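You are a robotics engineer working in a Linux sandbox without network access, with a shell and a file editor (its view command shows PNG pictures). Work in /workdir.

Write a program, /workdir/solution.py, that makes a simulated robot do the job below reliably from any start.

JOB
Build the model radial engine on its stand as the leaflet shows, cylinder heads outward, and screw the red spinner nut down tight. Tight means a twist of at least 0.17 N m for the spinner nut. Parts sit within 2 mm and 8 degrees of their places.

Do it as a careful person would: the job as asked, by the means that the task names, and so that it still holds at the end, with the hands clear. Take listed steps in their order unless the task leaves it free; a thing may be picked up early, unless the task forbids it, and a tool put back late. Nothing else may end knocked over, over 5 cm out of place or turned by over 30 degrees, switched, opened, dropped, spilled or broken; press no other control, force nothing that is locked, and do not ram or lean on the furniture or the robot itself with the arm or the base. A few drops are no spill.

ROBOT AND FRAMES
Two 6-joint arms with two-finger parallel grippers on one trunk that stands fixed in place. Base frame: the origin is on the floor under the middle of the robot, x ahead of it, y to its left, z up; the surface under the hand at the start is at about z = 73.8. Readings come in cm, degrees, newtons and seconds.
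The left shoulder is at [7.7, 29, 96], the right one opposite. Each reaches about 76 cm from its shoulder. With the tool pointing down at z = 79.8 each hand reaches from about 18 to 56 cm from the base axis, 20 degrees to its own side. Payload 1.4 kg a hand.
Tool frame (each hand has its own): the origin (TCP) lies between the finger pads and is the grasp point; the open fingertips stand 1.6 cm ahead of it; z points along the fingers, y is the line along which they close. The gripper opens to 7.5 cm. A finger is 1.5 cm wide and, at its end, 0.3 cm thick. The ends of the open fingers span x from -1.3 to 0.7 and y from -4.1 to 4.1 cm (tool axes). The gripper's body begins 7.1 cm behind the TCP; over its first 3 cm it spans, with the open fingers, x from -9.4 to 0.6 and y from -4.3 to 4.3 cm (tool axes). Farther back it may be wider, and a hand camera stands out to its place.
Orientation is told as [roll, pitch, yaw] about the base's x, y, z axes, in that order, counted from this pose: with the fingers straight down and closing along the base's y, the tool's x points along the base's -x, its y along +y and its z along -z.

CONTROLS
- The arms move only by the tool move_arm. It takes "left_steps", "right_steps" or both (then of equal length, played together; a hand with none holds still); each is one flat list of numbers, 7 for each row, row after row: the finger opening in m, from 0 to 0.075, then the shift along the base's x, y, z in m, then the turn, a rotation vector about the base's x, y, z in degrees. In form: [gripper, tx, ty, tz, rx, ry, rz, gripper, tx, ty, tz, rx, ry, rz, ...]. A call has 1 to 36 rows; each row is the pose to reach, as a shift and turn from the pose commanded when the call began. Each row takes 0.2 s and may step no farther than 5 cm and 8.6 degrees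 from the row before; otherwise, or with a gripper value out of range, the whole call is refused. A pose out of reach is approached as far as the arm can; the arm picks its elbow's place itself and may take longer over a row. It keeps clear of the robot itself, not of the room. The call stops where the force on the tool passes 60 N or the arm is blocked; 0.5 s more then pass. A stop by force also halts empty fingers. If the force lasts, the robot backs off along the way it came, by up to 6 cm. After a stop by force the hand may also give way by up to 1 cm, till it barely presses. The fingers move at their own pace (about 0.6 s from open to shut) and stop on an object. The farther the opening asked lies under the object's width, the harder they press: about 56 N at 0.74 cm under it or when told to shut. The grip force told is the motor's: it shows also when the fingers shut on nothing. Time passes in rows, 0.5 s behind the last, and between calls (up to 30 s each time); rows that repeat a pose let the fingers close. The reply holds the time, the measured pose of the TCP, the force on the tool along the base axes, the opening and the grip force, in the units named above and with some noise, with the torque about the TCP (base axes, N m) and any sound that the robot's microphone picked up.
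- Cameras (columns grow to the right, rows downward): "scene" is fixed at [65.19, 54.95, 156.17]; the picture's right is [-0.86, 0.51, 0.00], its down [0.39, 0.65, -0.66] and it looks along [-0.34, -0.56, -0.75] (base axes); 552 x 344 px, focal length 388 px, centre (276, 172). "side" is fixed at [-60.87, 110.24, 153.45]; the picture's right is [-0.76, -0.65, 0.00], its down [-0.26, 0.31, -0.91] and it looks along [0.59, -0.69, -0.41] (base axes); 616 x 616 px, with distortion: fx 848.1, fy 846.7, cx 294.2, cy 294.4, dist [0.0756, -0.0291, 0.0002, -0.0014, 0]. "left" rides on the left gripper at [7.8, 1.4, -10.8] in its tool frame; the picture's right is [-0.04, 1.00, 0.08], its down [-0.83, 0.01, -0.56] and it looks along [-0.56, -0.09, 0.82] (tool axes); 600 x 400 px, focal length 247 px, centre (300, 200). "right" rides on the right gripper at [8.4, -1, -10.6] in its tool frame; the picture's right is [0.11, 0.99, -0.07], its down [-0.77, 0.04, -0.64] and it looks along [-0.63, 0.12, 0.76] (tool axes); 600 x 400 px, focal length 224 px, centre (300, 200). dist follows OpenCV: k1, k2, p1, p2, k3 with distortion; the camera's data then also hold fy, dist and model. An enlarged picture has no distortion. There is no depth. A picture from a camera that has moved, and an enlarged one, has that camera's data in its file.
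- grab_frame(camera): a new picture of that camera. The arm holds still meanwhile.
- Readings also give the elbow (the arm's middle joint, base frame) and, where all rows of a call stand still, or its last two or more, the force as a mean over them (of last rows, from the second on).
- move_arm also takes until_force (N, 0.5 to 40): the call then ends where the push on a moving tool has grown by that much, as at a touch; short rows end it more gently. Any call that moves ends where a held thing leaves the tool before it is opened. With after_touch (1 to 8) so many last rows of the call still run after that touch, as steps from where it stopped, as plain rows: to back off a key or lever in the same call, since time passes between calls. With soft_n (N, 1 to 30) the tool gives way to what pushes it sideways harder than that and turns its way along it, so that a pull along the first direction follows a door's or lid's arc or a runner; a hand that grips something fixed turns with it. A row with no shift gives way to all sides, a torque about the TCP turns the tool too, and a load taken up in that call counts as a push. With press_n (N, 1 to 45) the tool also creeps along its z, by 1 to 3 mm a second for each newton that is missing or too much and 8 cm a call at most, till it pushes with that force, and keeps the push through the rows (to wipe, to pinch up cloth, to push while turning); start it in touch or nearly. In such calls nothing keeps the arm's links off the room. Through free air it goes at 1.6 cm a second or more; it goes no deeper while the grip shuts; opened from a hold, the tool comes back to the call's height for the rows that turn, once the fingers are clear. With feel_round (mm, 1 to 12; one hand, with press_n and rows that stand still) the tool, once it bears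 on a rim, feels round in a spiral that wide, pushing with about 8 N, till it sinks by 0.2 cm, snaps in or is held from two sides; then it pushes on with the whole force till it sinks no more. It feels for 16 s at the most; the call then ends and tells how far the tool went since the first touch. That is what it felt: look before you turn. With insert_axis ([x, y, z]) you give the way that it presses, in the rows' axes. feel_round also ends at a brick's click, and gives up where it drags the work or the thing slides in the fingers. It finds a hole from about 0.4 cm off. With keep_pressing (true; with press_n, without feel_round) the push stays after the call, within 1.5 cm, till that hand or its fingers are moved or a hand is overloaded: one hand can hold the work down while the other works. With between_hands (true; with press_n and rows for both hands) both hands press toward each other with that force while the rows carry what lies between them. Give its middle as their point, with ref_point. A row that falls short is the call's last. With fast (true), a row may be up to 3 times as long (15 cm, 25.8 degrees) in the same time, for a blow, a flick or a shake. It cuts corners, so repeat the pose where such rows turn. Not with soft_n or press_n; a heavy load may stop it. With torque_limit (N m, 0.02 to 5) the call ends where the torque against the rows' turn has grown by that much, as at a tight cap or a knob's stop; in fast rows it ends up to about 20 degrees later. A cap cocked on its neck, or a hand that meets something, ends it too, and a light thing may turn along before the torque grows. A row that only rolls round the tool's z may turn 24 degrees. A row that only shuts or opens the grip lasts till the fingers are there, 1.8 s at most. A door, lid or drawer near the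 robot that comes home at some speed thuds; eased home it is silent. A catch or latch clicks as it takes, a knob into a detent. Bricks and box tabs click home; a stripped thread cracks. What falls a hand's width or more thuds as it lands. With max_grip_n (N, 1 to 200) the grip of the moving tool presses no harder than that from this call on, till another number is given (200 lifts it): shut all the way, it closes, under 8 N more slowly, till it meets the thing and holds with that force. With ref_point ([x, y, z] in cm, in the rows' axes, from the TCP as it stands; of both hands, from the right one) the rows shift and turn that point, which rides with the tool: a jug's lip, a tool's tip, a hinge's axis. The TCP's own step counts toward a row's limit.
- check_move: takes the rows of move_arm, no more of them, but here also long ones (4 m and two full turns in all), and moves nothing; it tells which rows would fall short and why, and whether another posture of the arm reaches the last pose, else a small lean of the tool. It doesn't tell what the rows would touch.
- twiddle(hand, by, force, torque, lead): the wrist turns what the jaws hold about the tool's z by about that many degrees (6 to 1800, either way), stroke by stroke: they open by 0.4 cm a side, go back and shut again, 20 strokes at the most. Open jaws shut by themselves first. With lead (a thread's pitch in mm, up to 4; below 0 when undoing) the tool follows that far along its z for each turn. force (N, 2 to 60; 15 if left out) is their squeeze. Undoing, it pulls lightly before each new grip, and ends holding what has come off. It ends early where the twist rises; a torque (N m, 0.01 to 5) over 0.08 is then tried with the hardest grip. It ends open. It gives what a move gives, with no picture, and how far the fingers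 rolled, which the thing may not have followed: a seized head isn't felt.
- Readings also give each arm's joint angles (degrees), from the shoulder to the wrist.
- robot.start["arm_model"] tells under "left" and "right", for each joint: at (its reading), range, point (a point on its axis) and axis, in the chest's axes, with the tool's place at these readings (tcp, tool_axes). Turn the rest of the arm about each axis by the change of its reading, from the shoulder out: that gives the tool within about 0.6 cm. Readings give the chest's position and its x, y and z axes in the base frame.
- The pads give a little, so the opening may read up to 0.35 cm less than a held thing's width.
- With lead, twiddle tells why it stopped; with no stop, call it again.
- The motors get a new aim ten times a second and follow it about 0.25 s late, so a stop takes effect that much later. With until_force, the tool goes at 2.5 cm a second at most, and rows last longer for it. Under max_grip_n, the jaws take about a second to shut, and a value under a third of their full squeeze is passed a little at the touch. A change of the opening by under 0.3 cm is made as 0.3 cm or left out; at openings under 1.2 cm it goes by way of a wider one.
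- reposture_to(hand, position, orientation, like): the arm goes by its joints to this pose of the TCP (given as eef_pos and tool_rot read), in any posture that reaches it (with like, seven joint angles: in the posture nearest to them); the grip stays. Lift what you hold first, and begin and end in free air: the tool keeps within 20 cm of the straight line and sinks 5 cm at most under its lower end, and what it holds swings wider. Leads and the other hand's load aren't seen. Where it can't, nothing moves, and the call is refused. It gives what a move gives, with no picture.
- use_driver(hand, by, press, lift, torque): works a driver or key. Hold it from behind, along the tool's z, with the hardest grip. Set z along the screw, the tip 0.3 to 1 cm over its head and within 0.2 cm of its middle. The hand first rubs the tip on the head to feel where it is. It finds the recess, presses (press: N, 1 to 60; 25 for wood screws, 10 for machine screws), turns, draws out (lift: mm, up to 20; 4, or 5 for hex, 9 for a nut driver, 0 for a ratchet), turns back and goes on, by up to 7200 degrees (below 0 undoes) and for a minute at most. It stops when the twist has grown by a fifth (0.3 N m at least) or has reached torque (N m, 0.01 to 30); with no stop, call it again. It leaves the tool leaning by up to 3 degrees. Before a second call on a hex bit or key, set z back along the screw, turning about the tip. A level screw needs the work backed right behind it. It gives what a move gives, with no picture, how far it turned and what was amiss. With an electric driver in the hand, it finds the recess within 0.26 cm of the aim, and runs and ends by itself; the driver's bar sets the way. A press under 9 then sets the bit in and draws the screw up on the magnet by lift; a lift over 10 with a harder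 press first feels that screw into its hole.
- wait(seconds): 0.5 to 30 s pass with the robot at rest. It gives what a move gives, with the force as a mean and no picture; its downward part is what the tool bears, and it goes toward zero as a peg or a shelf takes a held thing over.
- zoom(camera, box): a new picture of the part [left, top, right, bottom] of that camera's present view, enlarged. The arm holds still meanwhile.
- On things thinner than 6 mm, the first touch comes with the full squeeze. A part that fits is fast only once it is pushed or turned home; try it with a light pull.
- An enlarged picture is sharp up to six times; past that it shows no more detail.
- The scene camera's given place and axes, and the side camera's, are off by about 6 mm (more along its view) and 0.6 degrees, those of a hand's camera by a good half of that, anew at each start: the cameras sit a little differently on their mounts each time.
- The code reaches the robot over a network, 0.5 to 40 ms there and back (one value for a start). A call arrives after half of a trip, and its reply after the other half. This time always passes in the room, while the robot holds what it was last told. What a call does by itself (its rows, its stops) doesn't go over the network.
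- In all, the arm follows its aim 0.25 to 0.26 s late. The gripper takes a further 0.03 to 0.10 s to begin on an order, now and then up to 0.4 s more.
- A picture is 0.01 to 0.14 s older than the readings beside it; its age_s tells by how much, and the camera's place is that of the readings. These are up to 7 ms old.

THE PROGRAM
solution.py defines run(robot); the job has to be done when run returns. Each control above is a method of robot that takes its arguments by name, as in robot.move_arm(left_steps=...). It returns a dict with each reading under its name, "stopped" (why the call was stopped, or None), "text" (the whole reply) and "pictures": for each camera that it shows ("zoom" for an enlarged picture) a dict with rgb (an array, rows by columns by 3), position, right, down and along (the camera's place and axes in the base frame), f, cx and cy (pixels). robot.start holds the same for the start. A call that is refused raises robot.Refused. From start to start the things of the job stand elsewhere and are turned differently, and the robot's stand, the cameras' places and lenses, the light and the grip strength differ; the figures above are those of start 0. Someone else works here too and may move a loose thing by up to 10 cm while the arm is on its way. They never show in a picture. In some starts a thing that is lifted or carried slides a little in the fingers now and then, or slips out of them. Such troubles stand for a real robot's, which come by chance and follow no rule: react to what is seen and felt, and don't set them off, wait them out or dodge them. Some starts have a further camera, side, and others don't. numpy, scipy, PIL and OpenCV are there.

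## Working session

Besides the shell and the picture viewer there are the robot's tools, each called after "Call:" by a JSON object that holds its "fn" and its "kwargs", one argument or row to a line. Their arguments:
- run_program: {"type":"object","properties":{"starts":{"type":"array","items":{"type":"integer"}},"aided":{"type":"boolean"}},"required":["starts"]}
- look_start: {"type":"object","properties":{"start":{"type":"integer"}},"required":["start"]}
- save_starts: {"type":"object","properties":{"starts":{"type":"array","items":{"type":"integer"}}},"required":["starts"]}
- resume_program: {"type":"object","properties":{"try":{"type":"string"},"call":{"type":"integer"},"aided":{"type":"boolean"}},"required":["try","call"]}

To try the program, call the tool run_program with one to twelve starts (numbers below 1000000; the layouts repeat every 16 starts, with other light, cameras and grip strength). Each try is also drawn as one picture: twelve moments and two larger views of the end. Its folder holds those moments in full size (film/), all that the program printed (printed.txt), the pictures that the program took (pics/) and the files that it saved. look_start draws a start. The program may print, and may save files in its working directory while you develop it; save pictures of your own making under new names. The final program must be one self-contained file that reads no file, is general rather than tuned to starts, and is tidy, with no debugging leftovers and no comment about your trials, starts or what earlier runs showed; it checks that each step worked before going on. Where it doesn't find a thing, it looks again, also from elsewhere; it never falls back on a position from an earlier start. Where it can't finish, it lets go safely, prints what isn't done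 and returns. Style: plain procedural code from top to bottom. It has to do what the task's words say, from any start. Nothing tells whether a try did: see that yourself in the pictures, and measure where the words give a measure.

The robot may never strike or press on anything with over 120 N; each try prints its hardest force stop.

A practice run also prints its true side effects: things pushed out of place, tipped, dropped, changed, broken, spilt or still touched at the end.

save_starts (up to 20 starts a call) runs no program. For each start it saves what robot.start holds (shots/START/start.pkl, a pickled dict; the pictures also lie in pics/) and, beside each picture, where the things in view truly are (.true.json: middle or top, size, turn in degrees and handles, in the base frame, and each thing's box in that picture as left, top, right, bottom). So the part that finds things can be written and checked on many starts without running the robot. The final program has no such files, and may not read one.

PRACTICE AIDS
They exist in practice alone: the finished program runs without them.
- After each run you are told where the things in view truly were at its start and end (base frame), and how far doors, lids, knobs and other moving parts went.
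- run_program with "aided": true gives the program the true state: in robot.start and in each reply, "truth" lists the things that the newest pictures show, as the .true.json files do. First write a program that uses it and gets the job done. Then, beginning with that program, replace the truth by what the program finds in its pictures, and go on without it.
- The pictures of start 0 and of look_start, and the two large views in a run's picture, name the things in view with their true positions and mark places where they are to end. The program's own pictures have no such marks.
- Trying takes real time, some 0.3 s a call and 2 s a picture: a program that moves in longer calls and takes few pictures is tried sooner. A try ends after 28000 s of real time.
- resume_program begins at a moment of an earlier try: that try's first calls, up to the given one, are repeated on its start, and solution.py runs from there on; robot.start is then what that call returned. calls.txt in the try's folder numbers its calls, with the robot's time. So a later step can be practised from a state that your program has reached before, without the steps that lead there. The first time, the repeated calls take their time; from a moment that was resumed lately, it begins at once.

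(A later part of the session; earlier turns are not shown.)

View /workdir/tmp/m.png

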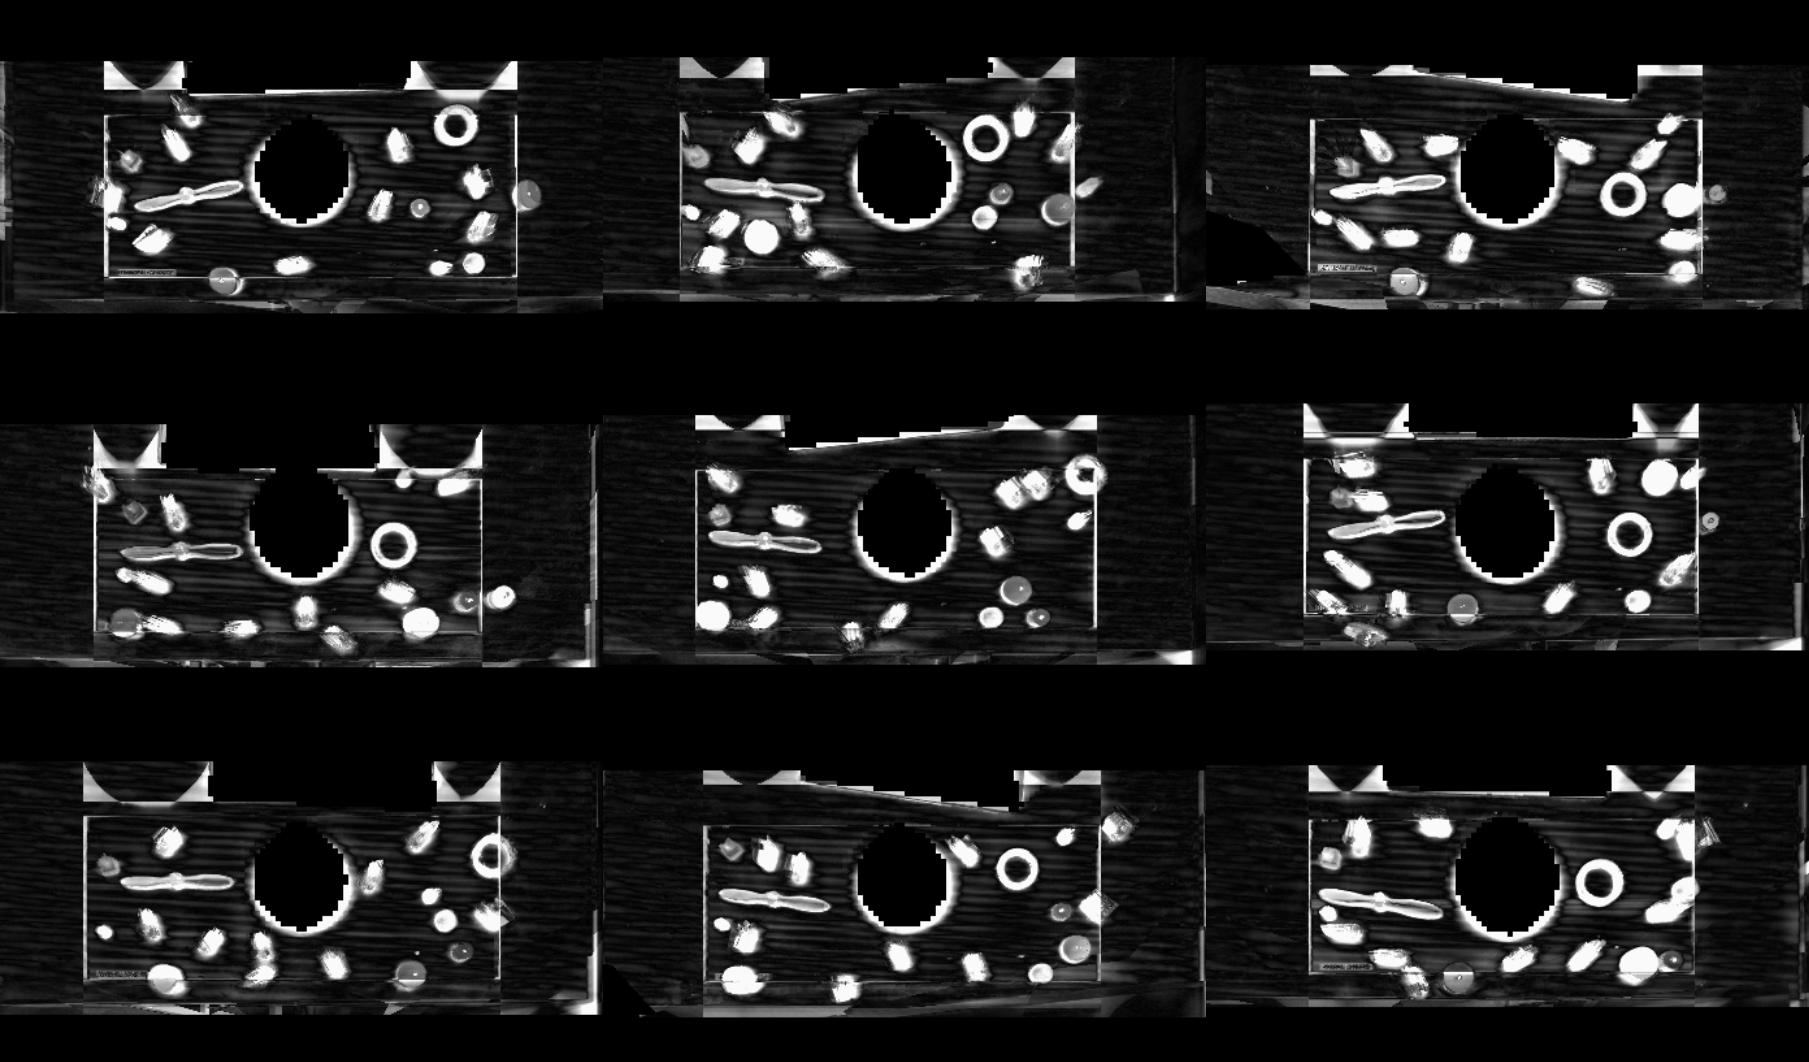

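```bash
cd /workdir && ls -la . src dev tmp | head -120 && wc -l src/*.py && cat src/a_head.py src/b_shape.py
```

```text
.:
total 84
drwxr-xr-x 10 agent agent  4096 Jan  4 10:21 .
drwxr-xr-x 22 root  root   4096 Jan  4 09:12 ..
drwxr-xr-x  2 agent agent  4096 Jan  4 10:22 data
drwxr-xr-x  2 agent agent  4096 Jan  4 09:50 dev
drwxr-xr-x  2 agent agent  4096 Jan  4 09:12 pics
drwxr-xr-x 26 agent agent  4096 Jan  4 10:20 runs
drwxr-xr-x 21 agent agent  4096 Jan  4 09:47 shots
-rw-r--r--  1 agent agent 43866 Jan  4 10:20 solution.py
drwxr-xr-x  2 agent agent  4096 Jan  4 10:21 src
drwxr-xr-x  3 agent agent  4096 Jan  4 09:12 start0
drwxr-xr-x  2 agent agent  4096 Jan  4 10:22 tmp

dev:
total 48
drwxr-xr-x  2 agent agent 4096 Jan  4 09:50 .
drwxr-xr-x 10 agent agent 4096 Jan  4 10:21 ..
-rw-r--r--  1 agent agent 4757 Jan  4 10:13 base.py
-rw-r--r--  1 agent agent  488 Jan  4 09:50 build.py
-rw-r--r--  1 agent agent 1255 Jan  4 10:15 hooks.py
-rw-r--r--  1 agent agent  700 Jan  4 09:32 ld.py
-rwxr-xr-x  1 agent agent  615 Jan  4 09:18 mont.py
-rwxr-xr-x  1 agent agent  680 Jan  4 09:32 mz.py
-rw-r--r--  1 agent agent  325 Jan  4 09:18 truth.py
-rw-r--r--  1 agent agent 3712 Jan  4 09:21 x0.py
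-rw-r--r--  1 agent agent 2387 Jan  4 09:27 x1.py

src:
total 68
drwxr-xr-x  2 agent agent  4096 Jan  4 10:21 .
drwxr-xr-x 10 agent agent  4096 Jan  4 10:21 ..
-rw-r--r--  1 agent agent  4487 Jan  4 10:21 a_head.py
-rw-r--r--  1 agent agent  5812 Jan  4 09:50 b_shape.py
-rw-r--r--  1 agent agent  7530 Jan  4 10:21 c_models.py
-rw-r--r--  1 agent agent 10262 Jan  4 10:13 d_vision.py
-rw-r--r--  1 agent agent  8102 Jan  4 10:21 f_motion.py
-rw-r--r--  1 agent agent  7571 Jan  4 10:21 g_looking.py
-rw-r--r--  1 agent agent  4641 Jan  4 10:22 h_finding.py

tmp:
total 533584
drwxr-xr-x  2 agent agent      4096 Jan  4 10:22 .
drwxr-xr-x 10 agent agent      4096 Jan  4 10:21 ..
-rw-r--r--  1 agent agent 541149233 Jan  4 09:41 cobs.pkl
-rw-r--r--  1 agent agent      1933 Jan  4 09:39 fi.py
-rw-r--r--  1 agent agent      1014 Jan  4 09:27 fk.py
-rw-r--r--  1 agent agent     25903 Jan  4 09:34 kin.pkl
-rw-r--r--  1 agent agent      1807 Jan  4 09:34 kin.py
-rw-r--r--  1 agent agent      1040 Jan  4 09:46 kp.py
-rw-r--r--  1 agent agent   1667607 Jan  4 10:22 m.png
-rw-r--r--  1 agent agent       538 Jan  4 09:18 m.py
-rw-r--r--  1 agent agent   3336469 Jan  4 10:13 m2.png
-rw-r--r--  1 agent agent      1902 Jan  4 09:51 p1.py
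-rw-r--r--  1 agent agent      3098 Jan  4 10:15 p2.py
-rw-r--r--  1 agent agent      1477 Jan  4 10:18 p3.py
-rw-r--r--  1 agent agent      1451 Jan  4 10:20 p4.py
-rw-r--r--  1 agent agent      3129 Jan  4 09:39 pa.py
-rw-r--r--  1 agent agent      2605 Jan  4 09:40 pb.py
-rw-r--r--  1 agent agent       543 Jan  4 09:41 pc.py
-rw-r--r--  1 agent agent      2107 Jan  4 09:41 pd.py
-rw-r--r--  1 agent agent      1714 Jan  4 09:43 pe.py
-rw-r--r--  1 agent agent       629 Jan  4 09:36 r.py
-rw-r--r--  1 agent agent     78122 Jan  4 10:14 sight.pkl
-rw-r--r--  1 agent agent      1075 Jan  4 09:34 st.py
-rw-r--r--  1 agent agent      1142 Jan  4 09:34 st2.py
-rw-r--r--  1 agent agent       547 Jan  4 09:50 t1.py
-rw-r--r--  1 agent agent       527 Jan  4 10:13 t2.py
-rw-r--r--  1 agent agent       922 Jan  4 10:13 t3.py
-rw-r--r--  1 agent agent      2191 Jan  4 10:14 t4.py
-rw-r--r--  1 agent agent       963 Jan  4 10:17 t5.py
-rw-r--r--  1 agent agent       525 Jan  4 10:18 t6.py
-rw-r--r--  1 agent agent      1302 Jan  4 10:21 t7.py
-rw-r--r--  1 agent agent       706 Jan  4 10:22 t8.py
-rw-r--r--  1 agent agent       373 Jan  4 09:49 z.py
  119 src/a_head.py
  114 src/b_shape.py
  131 src/c_models.py
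  187 src/d_vision.py
  158 src/f_motion.py
  136 src/g_looking.py
   83 src/h_finding.py
  928 total
"""Builds the model radial engine on its stand. Lengths are in cm, angles in degrees, poses are 4 x 4 matrices."""
from itertools import product
from types import SimpleNamespace as Record

import cv2
import numpy as np
from scipy import ndimage
from scipy.optimize import least_squares
from scipy.spatial import ConvexHull
from scipy.spatial.distance import cdist
from scipy.spatial.transform import Rotation


# ---------------------------------------------------------------- geometry

def unit(v):
    v = np.asarray(v, float)
    return v / np.maximum(np.linalg.norm(v, axis=-1, keepdims=True), 1e-12)


def shift(*xyz):
    pose = np.eye(4)
    pose[:3, 3] = np.ravel(xyz)
    return pose


def spin(axis, angle):
    """Turn about the x (0), y (1) or z (2) axis; an array of angles gives an array of poses."""
    angle = np.radians(angle)
    i, j = (axis + 1) % 3, (axis + 2) % 3
    pose = np.tile(np.eye(4), np.shape(angle) + (1, 1))
    pose[..., i, i] = pose[..., j, j] = np.cos(angle)
    pose[..., j, i] = np.sin(angle)
    pose[..., i, j] = -np.sin(angle)
    return pose


def inverse(pose):
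    return np.linalg.inv(pose)


def carry(pose, points):
    return np.asarray(points) @ pose[:3, :3].T + pose[:3, 3]


def nudged(pose, step):
    """The pose shifted by step[:3] and turned about its own origin by the rotation vector step[3:]."""
    out = pose.copy()
    out[:3, :3] = cv2.Rodrigues(np.radians(np.asarray(step[3:], float)))[0] @ pose[:3, :3]
    out[:3, 3] += step[:3]
    return out


def offset(start, end):
    """The step that nudges start onto end."""
    turn = Rotation.from_matrix(end[..., :3, :3] @ start[..., :3, :3].swapaxes(-1, -2)).as_rotvec(degrees=True)
    return np.concatenate([end[..., :3, 3] - start[..., :3, 3], turn], -1)


def length(v):
    return np.linalg.norm(v, axis=-1)


def angle_between(a, b):
    return np.degrees(np.arccos(np.clip(np.sum(unit(a) * unit(b), axis=-1), -1, 1)))


def lean(pose):
    return angle_between(pose[..., :3, 2], (0, 0, 1))


def heading(pose):
    return np.degrees(np.arctan2(pose[1, 0], pose[0, 0]))


# ---------------------------------------------------------------- the arms' kinematics

SIDE = {"left": 1, "right": -1}
OTHER = {"left": "right", "right": "left"}
SHOULDER = {"left": np.array([6, 30, 96.0]), "right": np.array([6, -30, 96.0])}
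SHOULDER_OUT, UPPER_ARM, FOREARM, FOREARM_BEND, WRIST = 2.0, 26.4, 25.224, 13.76, 7.4
WRIST_TO_TCP = np.array([4.4, 0, 16.63])
JOINT_LOW = np.array([-148, -88, 14, -88, 2, -118.0])
JOINT_HIGH = np.array([173, 118, 175, 88, 178, 118.0])
POINT_DOWN = np.diag([-1.0, 1, -1, 1])


def links(hand, q):
    """Poses of shoulder, elbow, wrist, wrist's end and tool at the joint angles q."""
    q, side = np.asarray(q, float), SIDE[hand]
    shoulder = shift(SHOULDER[hand]) @ spin(2, -side * q[..., 0]) @ shift(SHOULDER_OUT, 0, 0) @ spin(1, q[..., 1])
    elbow = shoulder @ shift(0, 0, UPPER_ARM) @ spin(1, q[..., 2] - FOREARM_BEND)
    wrist = elbow @ shift(0, 0, FOREARM) @ spin(1, q[..., 3] + FOREARM_BEND)
    end = wrist @ shift(0, 0, WRIST) @ spin(0, side * (90 - q[..., 4]))
    return shoulder, elbow, wrist, end, end @ spin(2, -side * q[..., 5]) @ shift(WRIST_TO_TCP)


def tool_at(hand, q):
    return links(hand, q)[-1]


def joints_for(hand, pose):
    """Joint angles for tool poses, and how many degrees they keep from their limits (below 0: out of reach)."""
    side, axes = SIDE[hand], pose[..., :3, :3]
    end = pose[..., :3, 3] - axes @ WRIST_TO_TCP - SHOULDER[hand]
    swing = np.degrees(np.arctan2(end[..., 1], end[..., 0]))
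    local = spin(2, -swing)[..., :3, :3] @ axes
    pitch = np.arctan2(local[..., 0, 2], local[..., 2, 2]) % (2 * np.pi)
    out = length(end[..., :2]) - SHOULDER_OUT - WRIST * np.sin(pitch)
    up = end[..., 2] - WRIST * np.cos(pitch)
    stretch = (out ** 2 + up ** 2 - UPPER_ARM ** 2 - FOREARM ** 2) / (2 * UPPER_ARM * FOREARM)
    bend = np.arccos(np.clip(stretch, -1, 1))
    rise = np.degrees(np.arctan2(out, up) - np.arctan2(FOREARM * np.sin(bend), UPPER_ARM + FOREARM * np.cos(bend)))
    elbow = np.degrees(bend) + FOREARM_BEND
    q = np.stack([-side * swing, rise, elbow, np.degrees(pitch) - rise - elbow,
                  90 + side * np.degrees(np.arcsin(np.clip(local[..., 1, 2], -1, 1))),
                  -side * np.degrees(np.arctan2(local[..., 1, 0], local[..., 1, 1]))], -1)
    room = np.minimum(q - JOINT_LOW, JOINT_HIGH - q).min(-1)
    return q, np.minimum(room, 60 * (1 - stretch))


# ---------------------------------------------------------------- shapes: edges to look for, solids that hide and block

def solid(points):
    """The convex hull of the points."""
    points = np.reshape(points, (-1, 3))
    hull = ConvexHull(points)
    middle = (points.min(0) + points.max(0)) / 2
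    planes = hull.equations[np.unique(hull.equations.round(3), axis=0, return_index=True)[1]]
    return Record(planes=planes, corners=points[hull.vertices], middle=middle, radius=length(points - middle).max())


def loft(rings, filled=True, drawn=True):
    """A surface through rings of points. Its edge samples hold place, direction, both face normals and length."""
    rings = np.asarray(rings, float)
    ahead = np.roll(rings, -1, 1)
    faces = unit(np.cross(ahead[1:] - rings[:-1], rings[1:] - ahead[:-1]))
    edges = np.vstack([np.dstack([rings[:-1], rings[1:], faces, np.roll(faces, 1, 1)]).reshape(-1, 12),
                       np.dstack([rings[1:-1], ahead[1:-1], faces[:-1], faces[1:]]).reshape(-1, 12)])
    span = edges[:, 3:6] - edges[:, :3]
    counts = np.ceil(length(span) / 0.0913).astype(int) * drawn
    index = np.repeat(np.arange(len(edges)), counts)
    along = (np.arange(len(index)) - (np.cumsum(counts) - counts)[index] + 0.5) / counts[index]
    samples = np.c_[edges[index, :3] + along[:, None] * span[index], unit(span[index]), edges[index, 6:],
                    length(span[index]) / counts[index]]
    return Record(edges=samples, solids=[solid(rings)] if filled else [])


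def lathe(profile, pose=np.eye(4), sides=48, **options):
    """A turned surface; the profile lists (radius, height), from below outward and up."""
    angle = np.arange(sides) * 2 * np.pi / sides
    return loft([carry(pose, np.c_[r * np.cos(angle), r * np.sin(angle), np.full(sides, z)]) for r, z in profile],
                **options)


def slab(sections, pose=np.eye(4), **options):
    """A body of rectangular sections (x0, x1, y0, y1, z), from below upward."""
    rings = [[(x0, y0, z), (x1, y0, z), (x1, y1, z), (x0, y1, z)] for x0, x1, y0, y1, z in sections]
    rings = [[np.mean(rings[0], 0)] * 4] + rings + [[np.mean(rings[-1], 0)] * 4]
    return loft(carry(pose, rings), **options)


def box(x0, x1, y0, y1, z0, z1, pose=np.eye(4), **options):
    return slab([(x0, x1, y0, y1, z0), (x0, x1, y0, y1, z1)], pose, **options)


def rod(start, end, radius, **options):
    span = np.subtract(end, start)
    pose = shift(start) @ spin(2, np.degrees(np.arctan2(span[1], span[0]))) @ spin(1, angle_between(span, (0, 0, 1)))
    return lathe([(0, 0), (radius, 0), (radius, length(span)), (0, length(span))], pose, 16, **options)


def joined(*pieces):
    edges = np.vstack([piece.edges for piece in pieces])
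    solids = [one for piece in pieces for one in piece.solids]
    corners = np.vstack([one.corners for one in solids])
    return Record(edges=edges, sharp=angle_between(edges[:, 6:9], edges[:, 9:12]) > 33, solids=solids,
                  middles=np.array([one.middle for one in solids]), radii=np.array([one.radius for one in solids]),
                  hull=solid(corners))


def scaled(shape, factor):
    solids = [Record(planes=one.planes * (1, 1, 1, factor), corners=one.corners * factor, middle=one.middle * factor,
                     radius=one.radius * factor) for one in shape.solids]
    return joined(Record(edges=shape.edges * np.r_[[factor] * 3, np.ones(9), factor], solids=solids))


def skin(shape, spacing):
    """Points spread over the surface of a shape's solids."""
    points = [one.corners for one in shape.solids]
    for one in shape.solids:
        for triangle in one.corners[ConvexHull(one.corners).simplices]:
            n = int(2 * np.ptp(triangle, axis=0).max() / spacing) + 1
            points.append(np.array([(i, j, n - i - j) for i in range(n + 1) for j in range(n + 1 - i)]) @ triangle / n)
    points = np.vstack(points)
    return points[np.unique((points / spacing).round(), axis=0, return_index=True)[1]]


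def distances(points, bodies, reach):
    """How far each point is from the bodies, given as (shape, pose): reach at the most, below 0 inside."""
    nearest = np.full(len(points), float(reach))
    for shape, pose in bodies:
        apart = points - carry(pose, shape.hull.middle)
        index = np.flatnonzero(np.einsum("ij,ij->i", apart, apart) < (shape.hull.radius + reach) ** 2)
        if len(index):
            local = (points[index] - pose[:3, 3]) @ pose[:3, :3]
            close = cdist(shape.middles, local) < shape.radii[:, None] + reach
            for k in np.flatnonzero(close.any(1)):
                planes, which = shape.solids[k].planes, index[close[k]]
                nearest[which] = np.minimum(nearest[which], (planes[:, :3] @ local[close[k]].T + planes[:, 3:]).max(0))
    return nearest


def hidden(points, eye, bodies):
    """Which points the bodies hide from the eye."""
    covered = np.zeros(len(points), bool)
    for shape, pose in bodies:
        back = inverse(pose)
        origin = carry(back, eye)
        rays = carry(back, points) - origin
        far = length(rays)
        middles = shape.middles - origin
        nearest = np.clip(middles @ rays.T / far, 0, far)
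        passing = (middles ** 2).sum(1)[:, None] - nearest * (2 * middles @ rays.T / far - nearest)
        close = passing < shape.radii[:, None] ** 2
        for k in np.flatnonzero(close.any(1)):
            which = np.flatnonzero(close[k] & ~covered)
            planes = shape.solids[k].planes
            slope = rays[which] @ planes[:, :3].T + 1e-12
            crossing = -(planes[:, :3] @ origin + planes[:, 3] + 0.012) / slope
            entry = np.where(slope < 0, crossing, 0).max(1, initial=0)
            covered[which] = entry < np.where(slope > 0, crossing, 1).min(1, initial=1)
    return covered
```

```bash
cd /workdir && cat src/c_models.py src/d_vision.py
```

```text
# ---------------------------------------------------------------- the kit and the gripper, at nominal size

PLATE_RADIUS, PLATE_TOP, CASE_TOP, SOCKET_DEPTH, PIN_HEIGHT = 9.7, 3.161, 6.0, 1.2, 0.66
SHAFT_LENGTH, BORE, CYLINDER_OUT, BARREL_HEIGHT = 9.79, 0.525, 7.18, 1.6
PIN_ANGLES = 10 + 40 * np.arange(9)


def stand_shape():
    pin = [(0, 0), (0.23, 0), (0.23, 0.36), (0.195, 0.5), (0.126, 0.61), (0, PIN_HEIGHT)]
    floor = CASE_TOP - SOCKET_DEPTH
    return joined(lathe([(0, 0), (7.74, 0), (7.74, 0.95), (0, 0.95)]),
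                  lathe([(0, 2.67), (PLATE_RADIUS, 2.67), (PLATE_RADIUS, PLATE_TOP), (0, PLATE_TOP)], sides=96),
                  lathe([(0, PLATE_TOP), (4.223, PLATE_TOP), (4.223, CASE_TOP), (0, CASE_TOP)], sides=72),
                  lathe([(2.5, CASE_TOP), (2.04, CASE_TOP), (2.04, floor), (0, floor)], spin(2, 45), 4, filled=False),
                  *[lathe(pin, spin(2, angle) @ shift(out, 0, PLATE_TOP), 16)
                    for angle, out in product(PIN_ANGLES, (5.517, 8.43))])


def crankshaft_shape():
    return joined(box(-1.39, 1.39, -1.39, 1.39, 0, 1.2), lathe([(0, 1.2), (0.497, 1.2), (0.497, 8.6), (0.283, 8.82)]),
                  lathe([(0.283, 8.82), (0.283, 9.69), (0.2, SHAFT_LENGTH), (0, SHAFT_LENGTH)], sides=24))


def rocker_shape(side):
    around = np.radians(np.add.outer([0, 90, 180, 270], [0, 30, 60, 90]).ravel())
    corners = (2.2, 0.7 * side) + np.repeat([(0.3, 0.2), (-0.3, 0.2), (-0.3, -0.2), (0.3, -0.2)], 4, 0)
    levels = [(0.002, 1.906), (0.095, 1.931), (0.165, 2.0), (0.19, 2.096), (0.19, 2.75), (0.165, 2.845),
              (0.095, 2.915), (0.002, 2.94)]
    rings = [np.c_[corners + r * np.c_[np.cos(around), np.sin(around)], np.full(16, z)] for r, z in levels]
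    return loft([[rings[0].mean(0)] * 16, *rings, [rings[-1].mean(0)] * 16])


def cylinder_shape(fine):
    """The head points along x."""
    axis = shift(0, 0, BARREL_HEIGHT) @ spin(1, 90)
    profiles = [[(0, -2.7), (1.086, -2.7), (1.086, -2.489), (0, -2.489)],
                [(0, 1.91), (1.08, 1.91), (0.896, 2.304), (0, 2.304)]]
    if fine:
        fins = [(-2.39 + 0.24 * k, 1.236) for k in range(13)] + [(0.61 + 0.24 * k, 1.388) for k in range(6)]
        profiles += [[(0, x), (r, x), (r, x + 0.1), (0, x + 0.1)] for x, r in fins]
        profiles += [[(0.971, -2.489), (0.971, 0.61)], [(1.113, 0.61), (1.113, 1.91)]]
    else:
        profiles += [[(1.236, -2.39), (1.236, 0.61)], [(0, 0.61), (1.388, 0.61), (1.388, 1.91), (0, 1.91)]]
    return joined(box(-2.397, 1.993, -0.795, 0.795, 0, 0.693), *[lathe(profile, axis, 32) for profile in profiles],
                  *[rod((-2.609, 0.298 * side, 2.86), (1.9, 0.709 * side, 2.933), 0.06) for side in (1, -1)],
                  rocker_shape(1), rocker_shape(-1))


def disc_shape(*rim):
    return joined(lathe([(BORE, 0), (rim[0][0], 0), *rim, (BORE, rim[-1][1]), (BORE, 0)]))


def gear_shape(root, tip, height, teeth):
    angle = np.add.outer(np.arange(teeth), [-0.29, -0.28, 0.28, 0.29]).ravel() * 2 * np.pi / teeth
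    rim = np.tile([root, tip, tip, root], teeth)
    rings = [np.c_[r * np.cos(angle), r * np.sin(angle), np.full(len(angle), z)]
             for r, z in ((BORE, 0), (rim, 0), (rim, height), (BORE, height), (BORE, 0))]
    return joined(loft(rings, filled=False), lathe([(root, 0), (root, height)], drawn=False))


def ring_shape(fine):
    turns = spin(2, np.arange(0, 360, 20))
    stud = [(0, 1.045), (0.188, 1.045), (0.188, 1.288), (0, 1.288)]
    wall = [(3.007, 0), (4, 0), (4, 0.904), (3.859, 1.045), (3.148, 1.045), (3.007, 0.904), (3.007, 0), (4, 0)]
    return joined(lathe(wall, sides=72, filled=False),
                  *[box(3.04, 3.92, -0.62, 0.62, 0, 0.95, turn, drawn=False) for turn in turns],
                  *[lathe(stud, turn @ shift(3.508, 0, 0), 12) for turn in turns if fine])


def propeller_shape():
    around = np.arange(24) * np.pi / 12
    sections = [(1.1, 0.748, 0.45, 24), (2.99, 0.852, 0.35, 22), (5.44, 1.292, 0.15, 14), (8.47, 1.237, 0.1, 11),
                (10.42, 0.863, 0.1, 9), (11.23, 0.307, 0.05, 9), (11.23, 0, 0, 0)]
    rings = [carry(shift(x, 0, 0.7) @ spin(0, twist), np.c_[0 * around, wide * np.cos(around), thick * np.sin(around)])
             for x, wide, thick, twist in sections]
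    return joined(disc_shape((1.4, 1.4)), loft(rings), loft(carry(spin(2, 180), rings)))


def nut_shape():
    return joined(lathe([(0, 0), (1.306, 0), (1.306, 0.971), (1.171, 1.65), (0.824, 2.3), (0.06, 2.95), (0, 2.95)]))


def resize_kit(w, scale):
    """Describes the stand and each kind of part, in the leaflet's order, at the given size.

    period: the turn after which a part looks the same (0: round); tooth: the same for its fine shape;
    rests: turns about its x axis at which it can lie; colour: against a board of (100, 100, 100)."""
    table = [
        ("crankshaft", crankshaft_shape(), None, 90, 0, (0, 97), (85, 88, 100)),
        ("cylinder", cylinder_shape(False), cylinder_shape(True), 360, 0, (0, 75, -75, 105, -105, 180), (25, 27, 30)),
        ("brass gear", disc_shape((2.87, 1.3)), gear_shape(2.815, 2.91, 1.3, 44), 0, 360 / 44, (0,), (95, 70, 15)),
        ("ignition ring", ring_shape(False), ring_shape(True), 0, 20, (0, 180), (70, 38, 18)),
        ("gear cover", disc_shape((2.7, 0.89), (1.9, 1.4)), None, 0, 0, (0, 180), (68, 78, 95)),
        ("steel gear", disc_shape((1.66, 1.1)), gear_shape(1.606, 1.705, 1.1, 26), 0, 360 / 26, (0, 90), (75, 80, 92)),
        ("nose case", disc_shape((2.0, 0.89), (1.2, 1.4)), None, 0, 0, (0, 180, 90), (40, 62, 110)),
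        ("spacer", disc_shape((1.1, 1.1)), None, 0, 0, (0, 90), (25, 27, 30)),
        ("propeller", propeller_shape(), None, 180, 0, (0,), (100, 70, 45)),
        ("spinner nut", nut_shape(), None, 0, 0, (0, 100), (90, 25, 25))]
    w.scale, w.stand_shape, w.kinds = scale, scaled(stand_shape(), scale), {}
    for name, rough, fine, period, tooth, rests, colour in table:
        shape = scaled(rough, scale)
        w.kinds[name] = Record(name=name, shape=shape, fine=scaled(fine, scale) if fine else shape, period=period,
                               tooth=tooth, rests=[resting(shape, spin(0, angle)) for angle in rests],
                               colour=np.array(colour), skin=skin(shape, 0.7))


def resting(shape, pose, floor=0.0):
    """The pose raised or lowered so that the shape touches the floor."""
    return shift(0, 0, floor - carry(pose, shape.hull.corners)[:, 2].min()) @ pose


def finger_shape():
    """The finger on the tool's +y side, with the gripper shut."""
    sections = [(-6.232, 0.608, 0.34, 2.277, -4.7), (-2.888, 0.619, 0.095, 0.741, -1.045),
                (-0.611, 0.625, 0, 0.296, 1.45), (-0.361, 0.475, 0.02, 0.216, 1.6), (0.175, 0.175, 0.1, 0.1, 1.6)]
    rings = [[(x0, y0, z), (x1, y0, z), (x1, y1, z), (x0, min(y1, 1.04), z)] for x0, x1, y0, y1, z in sections]
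    return joined(loft(rings, filled=False), loft(rings[:2], drawn=False), loft(rings[1:], drawn=False),
                  slab([(-9.8, 0.6, 0.3, 2.3, -6.9), (-9.8, 0.6, 0.3, 2.3, -5.2), (-6.2, 0.6, 0.34, 2.27, -4.7)],
                       drawn=False))


FINGER = finger_shape()
MIRROR = np.diag([1.0, -1, 1, 1])
PALM = joined(box(-9.4, 0.6, -4.3, 4.3, -10, -7.1), rod((-4.4, 0, -10), (-4.4, 0, -20), 3.0))
WRIST_MOTORS = skin(joined(rod((3, 0, 6.5), (-11, 0, 6.5), 3.5), rod((0, -4, 0), (0, 4, 0), 3.8)), 1.6)


def gripper_bodies(tool, gap):
    return [(PALM, tool), (FINGER, tool @ shift(0, gap / 2, 0)), (FINGER, tool @ MIRROR @ shift(0, gap / 2, 0))]


# ---------------------------------------------------------------- fitting shapes to pictures

def as_view(picture):
    """A picture with its camera's pose; own lists the bodies of the gripper that it rides on."""
    pose = shift(picture["position"])
    axes = np.c_[picture["right"], picture["down"], picture["along"]]
    pose[:3, :3] = Rotation.from_matrix(axes).as_matrix()
    return Record(rgb=np.asarray(picture["rgb"], np.uint8), pose=pose, f=picture["f"], own=[],
                  centre=np.array([picture["cx"], picture["cy"]]) - 0.5)


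def project(view, points):
    local = (points - view.pose[:3, 3]) @ view.pose[:3, :3]
    return view.centre + view.f * local[..., :2] / np.maximum(local[..., 2:], 0.1)


def sight(view, pixels):
    flat = (np.asarray(pixels, float) - view.centre) / view.f
    return unit(flat @ view.pose[:3, :2].T + view.pose[:3, 2])


def in_frame(view, pixels, border=2):
    return np.all((pixels > border) & (pixels < np.array(view.rgb.shape[1::-1]) - 1 - border), axis=-1)


def cropped(view, point, radius):
    """The part of a view that shows what lies within a radius of a point."""
    right = unit(np.cross(view.pose[:3, 1], point - view.pose[:3, 3]))
    down = np.cross(unit(point - view.pose[:3, 3]), right)
    pixels = project(view, point + radius * np.array([right + down, right - down, down - right, -right - down]))
    full = np.array(view.rgb.shape[1::-1])
    low = np.clip(pixels.min(0) - 8, 0, full - 4).astype(int)
    high = np.clip(pixels.max(0) + 8, low + 4, full).astype(int)
    return Record(rgb=view.rgb[low[1]:high[1], low[0]:high[0]], pose=view.pose, f=view.f, centre=view.centre - low,
                  own=view.own, smoothed={})


def smoothed(view, blur):
    """The picture blurred, with its dark tones spread and its colours stressed."""
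    if blur not in view.smoothed:
        tones = np.sqrt(cv2.GaussianBlur(view.rgb.astype(np.float32), (0, 0), blur) + 8) * 20
        mix = np.array([[0.33, 0.34, 0.33], [0.7, -0.7, 0], [0.4, 0.4, -0.8]], np.float32)
        view.smoothed[blur] = cv2.transform(tones, mix)
    return view.smoothed[blur]


def sample(image, pixels):
    pixels = np.asarray(pixels, np.float32)
    return cv2.remap(image, pixels, None, cv2.INTER_LINEAR, borderMode=cv2.BORDER_REPLICATE)


def outline(view, shape, pose, others=(), spacing=3.0):
    """Evenly spread points on the edges that should show: index in the shape, place, direction and weight."""
    edges = shape.edges
    toward = carry(inverse(pose), view.pose[:3, 3]) - edges[:, :3]
    first = np.einsum("ij,ij->i", toward, edges[:, 6:9]) > 0
    second = np.einsum("ij,ij->i", toward, edges[:, 9:12]) > 0
    index = np.flatnonzero((first != second) | (shape.sharp & first))
    toward = toward[index]
    extent = view.f * edges[index, 12] * length(np.cross(edges[index, 3:6], toward)) / length(toward) ** 2
    weights = np.diff(np.floor(np.cumsum(extent) / spacing), prepend=0)
    index, weights = index[weights > 0], weights[weights > 0]
    points = carry(pose, edges[index, :3])
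    keep = in_frame(view, project(view, points))
    keep[keep] = ~hidden(points[keep], view.pose[:3, 3], [(shape, pose), *view.own, *others])
    return index[keep], points[keep], edges[index[keep], 3:6] @ pose[:3, :3].T, weights[keep]


def across(view, points, directions):
    """Pixels of edge points and the edges' normals in the picture."""
    pixels = project(view, points)
    along = unit(project(view, points + 0.01 * directions) - pixels)
    return pixels, along[:, ::-1] * (1, -1)


def edge_peaks(view, pixels, normals, blur, reach):
    """Along each normal: the offsets of the picture's edges that run the same way, and their strengths (0 to 1)."""
    stride = max(0.5, blur / 1.5)
    steps = np.arange(-np.ceil(reach / stride) - 2, np.ceil(reach / stride) + 3) * stride
    line = pixels[:, None] + steps[:, None] * normals[:, None]
    beside = normals[:, None, ::-1] * (1.0, -1.0) * max(1.0, blur)
    one, two = sample(smoothed(view, blur), line + beside), sample(smoothed(view, blur), line - beside)
    slope = length((one + two)[:, 2:] - (one + two)[:, :-2]) / (4 * stride)
    sideways = length(one - two)[:, 2:-2] / (2 * max(1.0, blur))
    before, here, after = slope[:, :-2], slope[:, 1:-1], slope[:, 2:]
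    contrast = here * np.hypot(blur, 0.8) * 2.5
    strength = ((here > before) & (here >= after)) * contrast ** 2 / (contrast ** 2 + 12.0 ** 2)
    strength *= here ** 2 / (here ** 2 + 4 * sideways ** 2 + 1e-9)
    fraction = np.clip((after - before) / np.maximum(2 * (2 * here - before - after), 1e-6), -0.5, 0.5)
    return steps[2:-2] + stride * fraction, strength


def pixel_rates(view, points, pixels, normals):
    """How far each edge point moves along its normal in the picture for a shift along x, y and z."""
    depth = (points - view.pose[:3, 3]) @ view.pose[:3, 2]
    local = np.c_[normals * view.f, -np.sum(normals * (pixels - view.centre), 1)] / depth[:, None]
    return local @ view.pose[:3, :3].T


def stiffness(shifts, turns, axes=np.eye(3)):
    """Weights of a belief about a pose, from its spreads along and about the given axes."""
    frame = np.kron(np.eye(2), axes[:3, :3])
    return frame @ np.diag(1 / np.r_[np.ones(3) * shifts, np.ones(3) * turns] ** 2) @ frame.T


def fit(views, shape, pose, belief, others=(), slack=0.25, expected=None):
    """Moves a shape from a pose that is off by about slack until its edges lie on those in the views."""
    expected = pose if expected is None else expected
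    result = Record(pose=pose, support=0.0, seen=0.0, weights=belief)
    views = [cropped(view, carry(pose, shape.hull.middle), 1.2 * shape.hull.radius + 4 * slack) for view in views]
    scales = [view.f / length(pose[:3, 3] - view.pose[:3, 3]) for view in views]
    rounds = max(1, int(np.ceil(np.log(slack * max(scales) / 0.7) / np.log(1.6)))) + 2
    for stage in range(rounds):
        sets = []
        for view, scale in zip(views, scales):
            spread = max(0.7, slack * scale / 1.6 ** stage)
            blur = 0.7 if spread < 2.5 else 1.5 if spread < 6 else 3.0
            _, points, directions, weights = outline(view, shape, pose, others, 3.0 if spread < 2.5 else 6.0)
            if len(points) > 5:
                pixels, normals = across(view, points, directions)
                rates = pixel_rates(view, points, pixels, normals)
                rates = np.c_[rates, np.radians(np.cross(points - pose[:3, 3], rates))]
                sets.append((rates, weights, spread, *edge_peaks(view, pixels, normals, blur, 3 * spread + 1)))
        if not sets:
            return Record(pose=pose, support=0.0, seen=0.0, weights=belief)
        step = np.zeros(6)
        for _ in range(5):
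            matrix, pull, found, seen = belief.copy(), belief @ offset(pose, expected), 0.0, 0.0
            for rates, weights, spread, places, strength in sets:
                miss = places - (rates @ step)[:, None]
                votes = strength * np.exp(-0.5 * (miss / spread) ** 2)
                total = votes.sum(1) + 1e-9
                trust = weights * total / (total + 0.3) / (4 * spread ** 2)
                matrix += rates.T @ (rates * trust[:, None])
                pull += rates.T @ (trust * (votes * places).sum(1) / total)
                found += weights @ np.sqrt((strength * np.exp(-0.5 * (miss / 1.2) ** 2)).max(1))
                seen += weights.sum()
            step = np.linalg.solve(matrix, pull)
        pose = nudged(pose, step)
        result = Record(pose=pose, support=found / seen, seen=seen, weights=matrix)
    return result


def edge_map(view, middle, half, cell):
    """A small view aimed at a point, cell cm a pixel, with the strength and doubled direction of its edges."""
    view, toward = cropped(view, middle, half), middle - view.pose[:3, 3]
    right = unit(np.cross(view.pose[:3, 1], toward))
    pose = view.pose.copy()
    pose[:3, :3] = np.c_[right, np.cross(unit(toward), right), unit(toward)]
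    size = 2 * int(half / cell) + 1
    small = Record(pose=pose, f=length(toward) / cell, centre=np.full(2, size // 2), own=view.own,
                   rgb=np.empty((size, size, 0)))
    grid = np.dstack(np.meshgrid(np.arange(size), np.arange(size)))
    pixels = project(view, pose[:3, 3] + sight(small, grid))
    blur = max(0.7, round(1.4 * length(pixels[size // 2, size // 2] - pixels[size // 2, size // 2 + 1])) / 2)
    image = sample(smoothed(view, blur), pixels)
    dx, dy = cv2.Sobel(image, -1, 1, 0, scale=0.3), cv2.Sobel(image, -1, 0, 1, scale=0.3)
    power = (dx ** 2 + dy ** 2).sum(2)
    small.valid = ndimage.binary_erosion(in_frame(view, pixels))
    small.strength = power / (power + 12.0 ** 2) * small.valid
    small.direction = np.arctan2(2 * (dx * dy).sum(2), (dx ** 2 - dy ** 2).sum(2))
    return small


def search(view, shape, poses, reach, others=(), cell=0.08):
    """Slides the shape, in each of the poses, across the view; returns (score, pose) pairs, the best first."""
    middle = np.mean([carry(pose, shape.hull.middle) for pose in poses], 0)
    small = edge_map(view, middle, 1.1 * shape.hull.radius + reach + 0.3, cell)
    span = int(reach / cell)
    layers = []
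    for k in range(12):
        layer = (small.strength * np.exp(4 * (np.cos(small.direction - k * np.pi / 6) - 1))).astype(np.float32)
        layer = cv2.GaussianBlur(layer, (0, 0), 0.8) - 0.7 * cv2.GaussianBlur(layer, (0, 0), 5)
        layers.append(np.pad(layer, span))
    windows = np.lib.stride_tricks.sliding_window_view(np.array(layers), (2 * span + 1,) * 2, axis=(1, 2))
    results = []
    for pose in poses:
        _, points, directions, weights = outline(small, shape, pose, others, 2.5)
        pixels, normals = across(small, points, directions)
        column, row = pixels.round().astype(int).T
        layer = np.round(np.arctan2(normals[:, 1], normals[:, 0]) * 12 / np.pi).astype(int) % 12
        scores = np.tensordot(weights.astype(np.float32), windows[layer, row, column], 1) / (weights.sum() + 10)
        down, right = np.subtract(np.unravel_index(scores.argmax(), scores.shape), span)
        results.append((scores.max(), shift(small.pose[:3, :2] @ (right, down) * cell) @ pose))
    return sorted(results, key=lambda result: -result[0])
```

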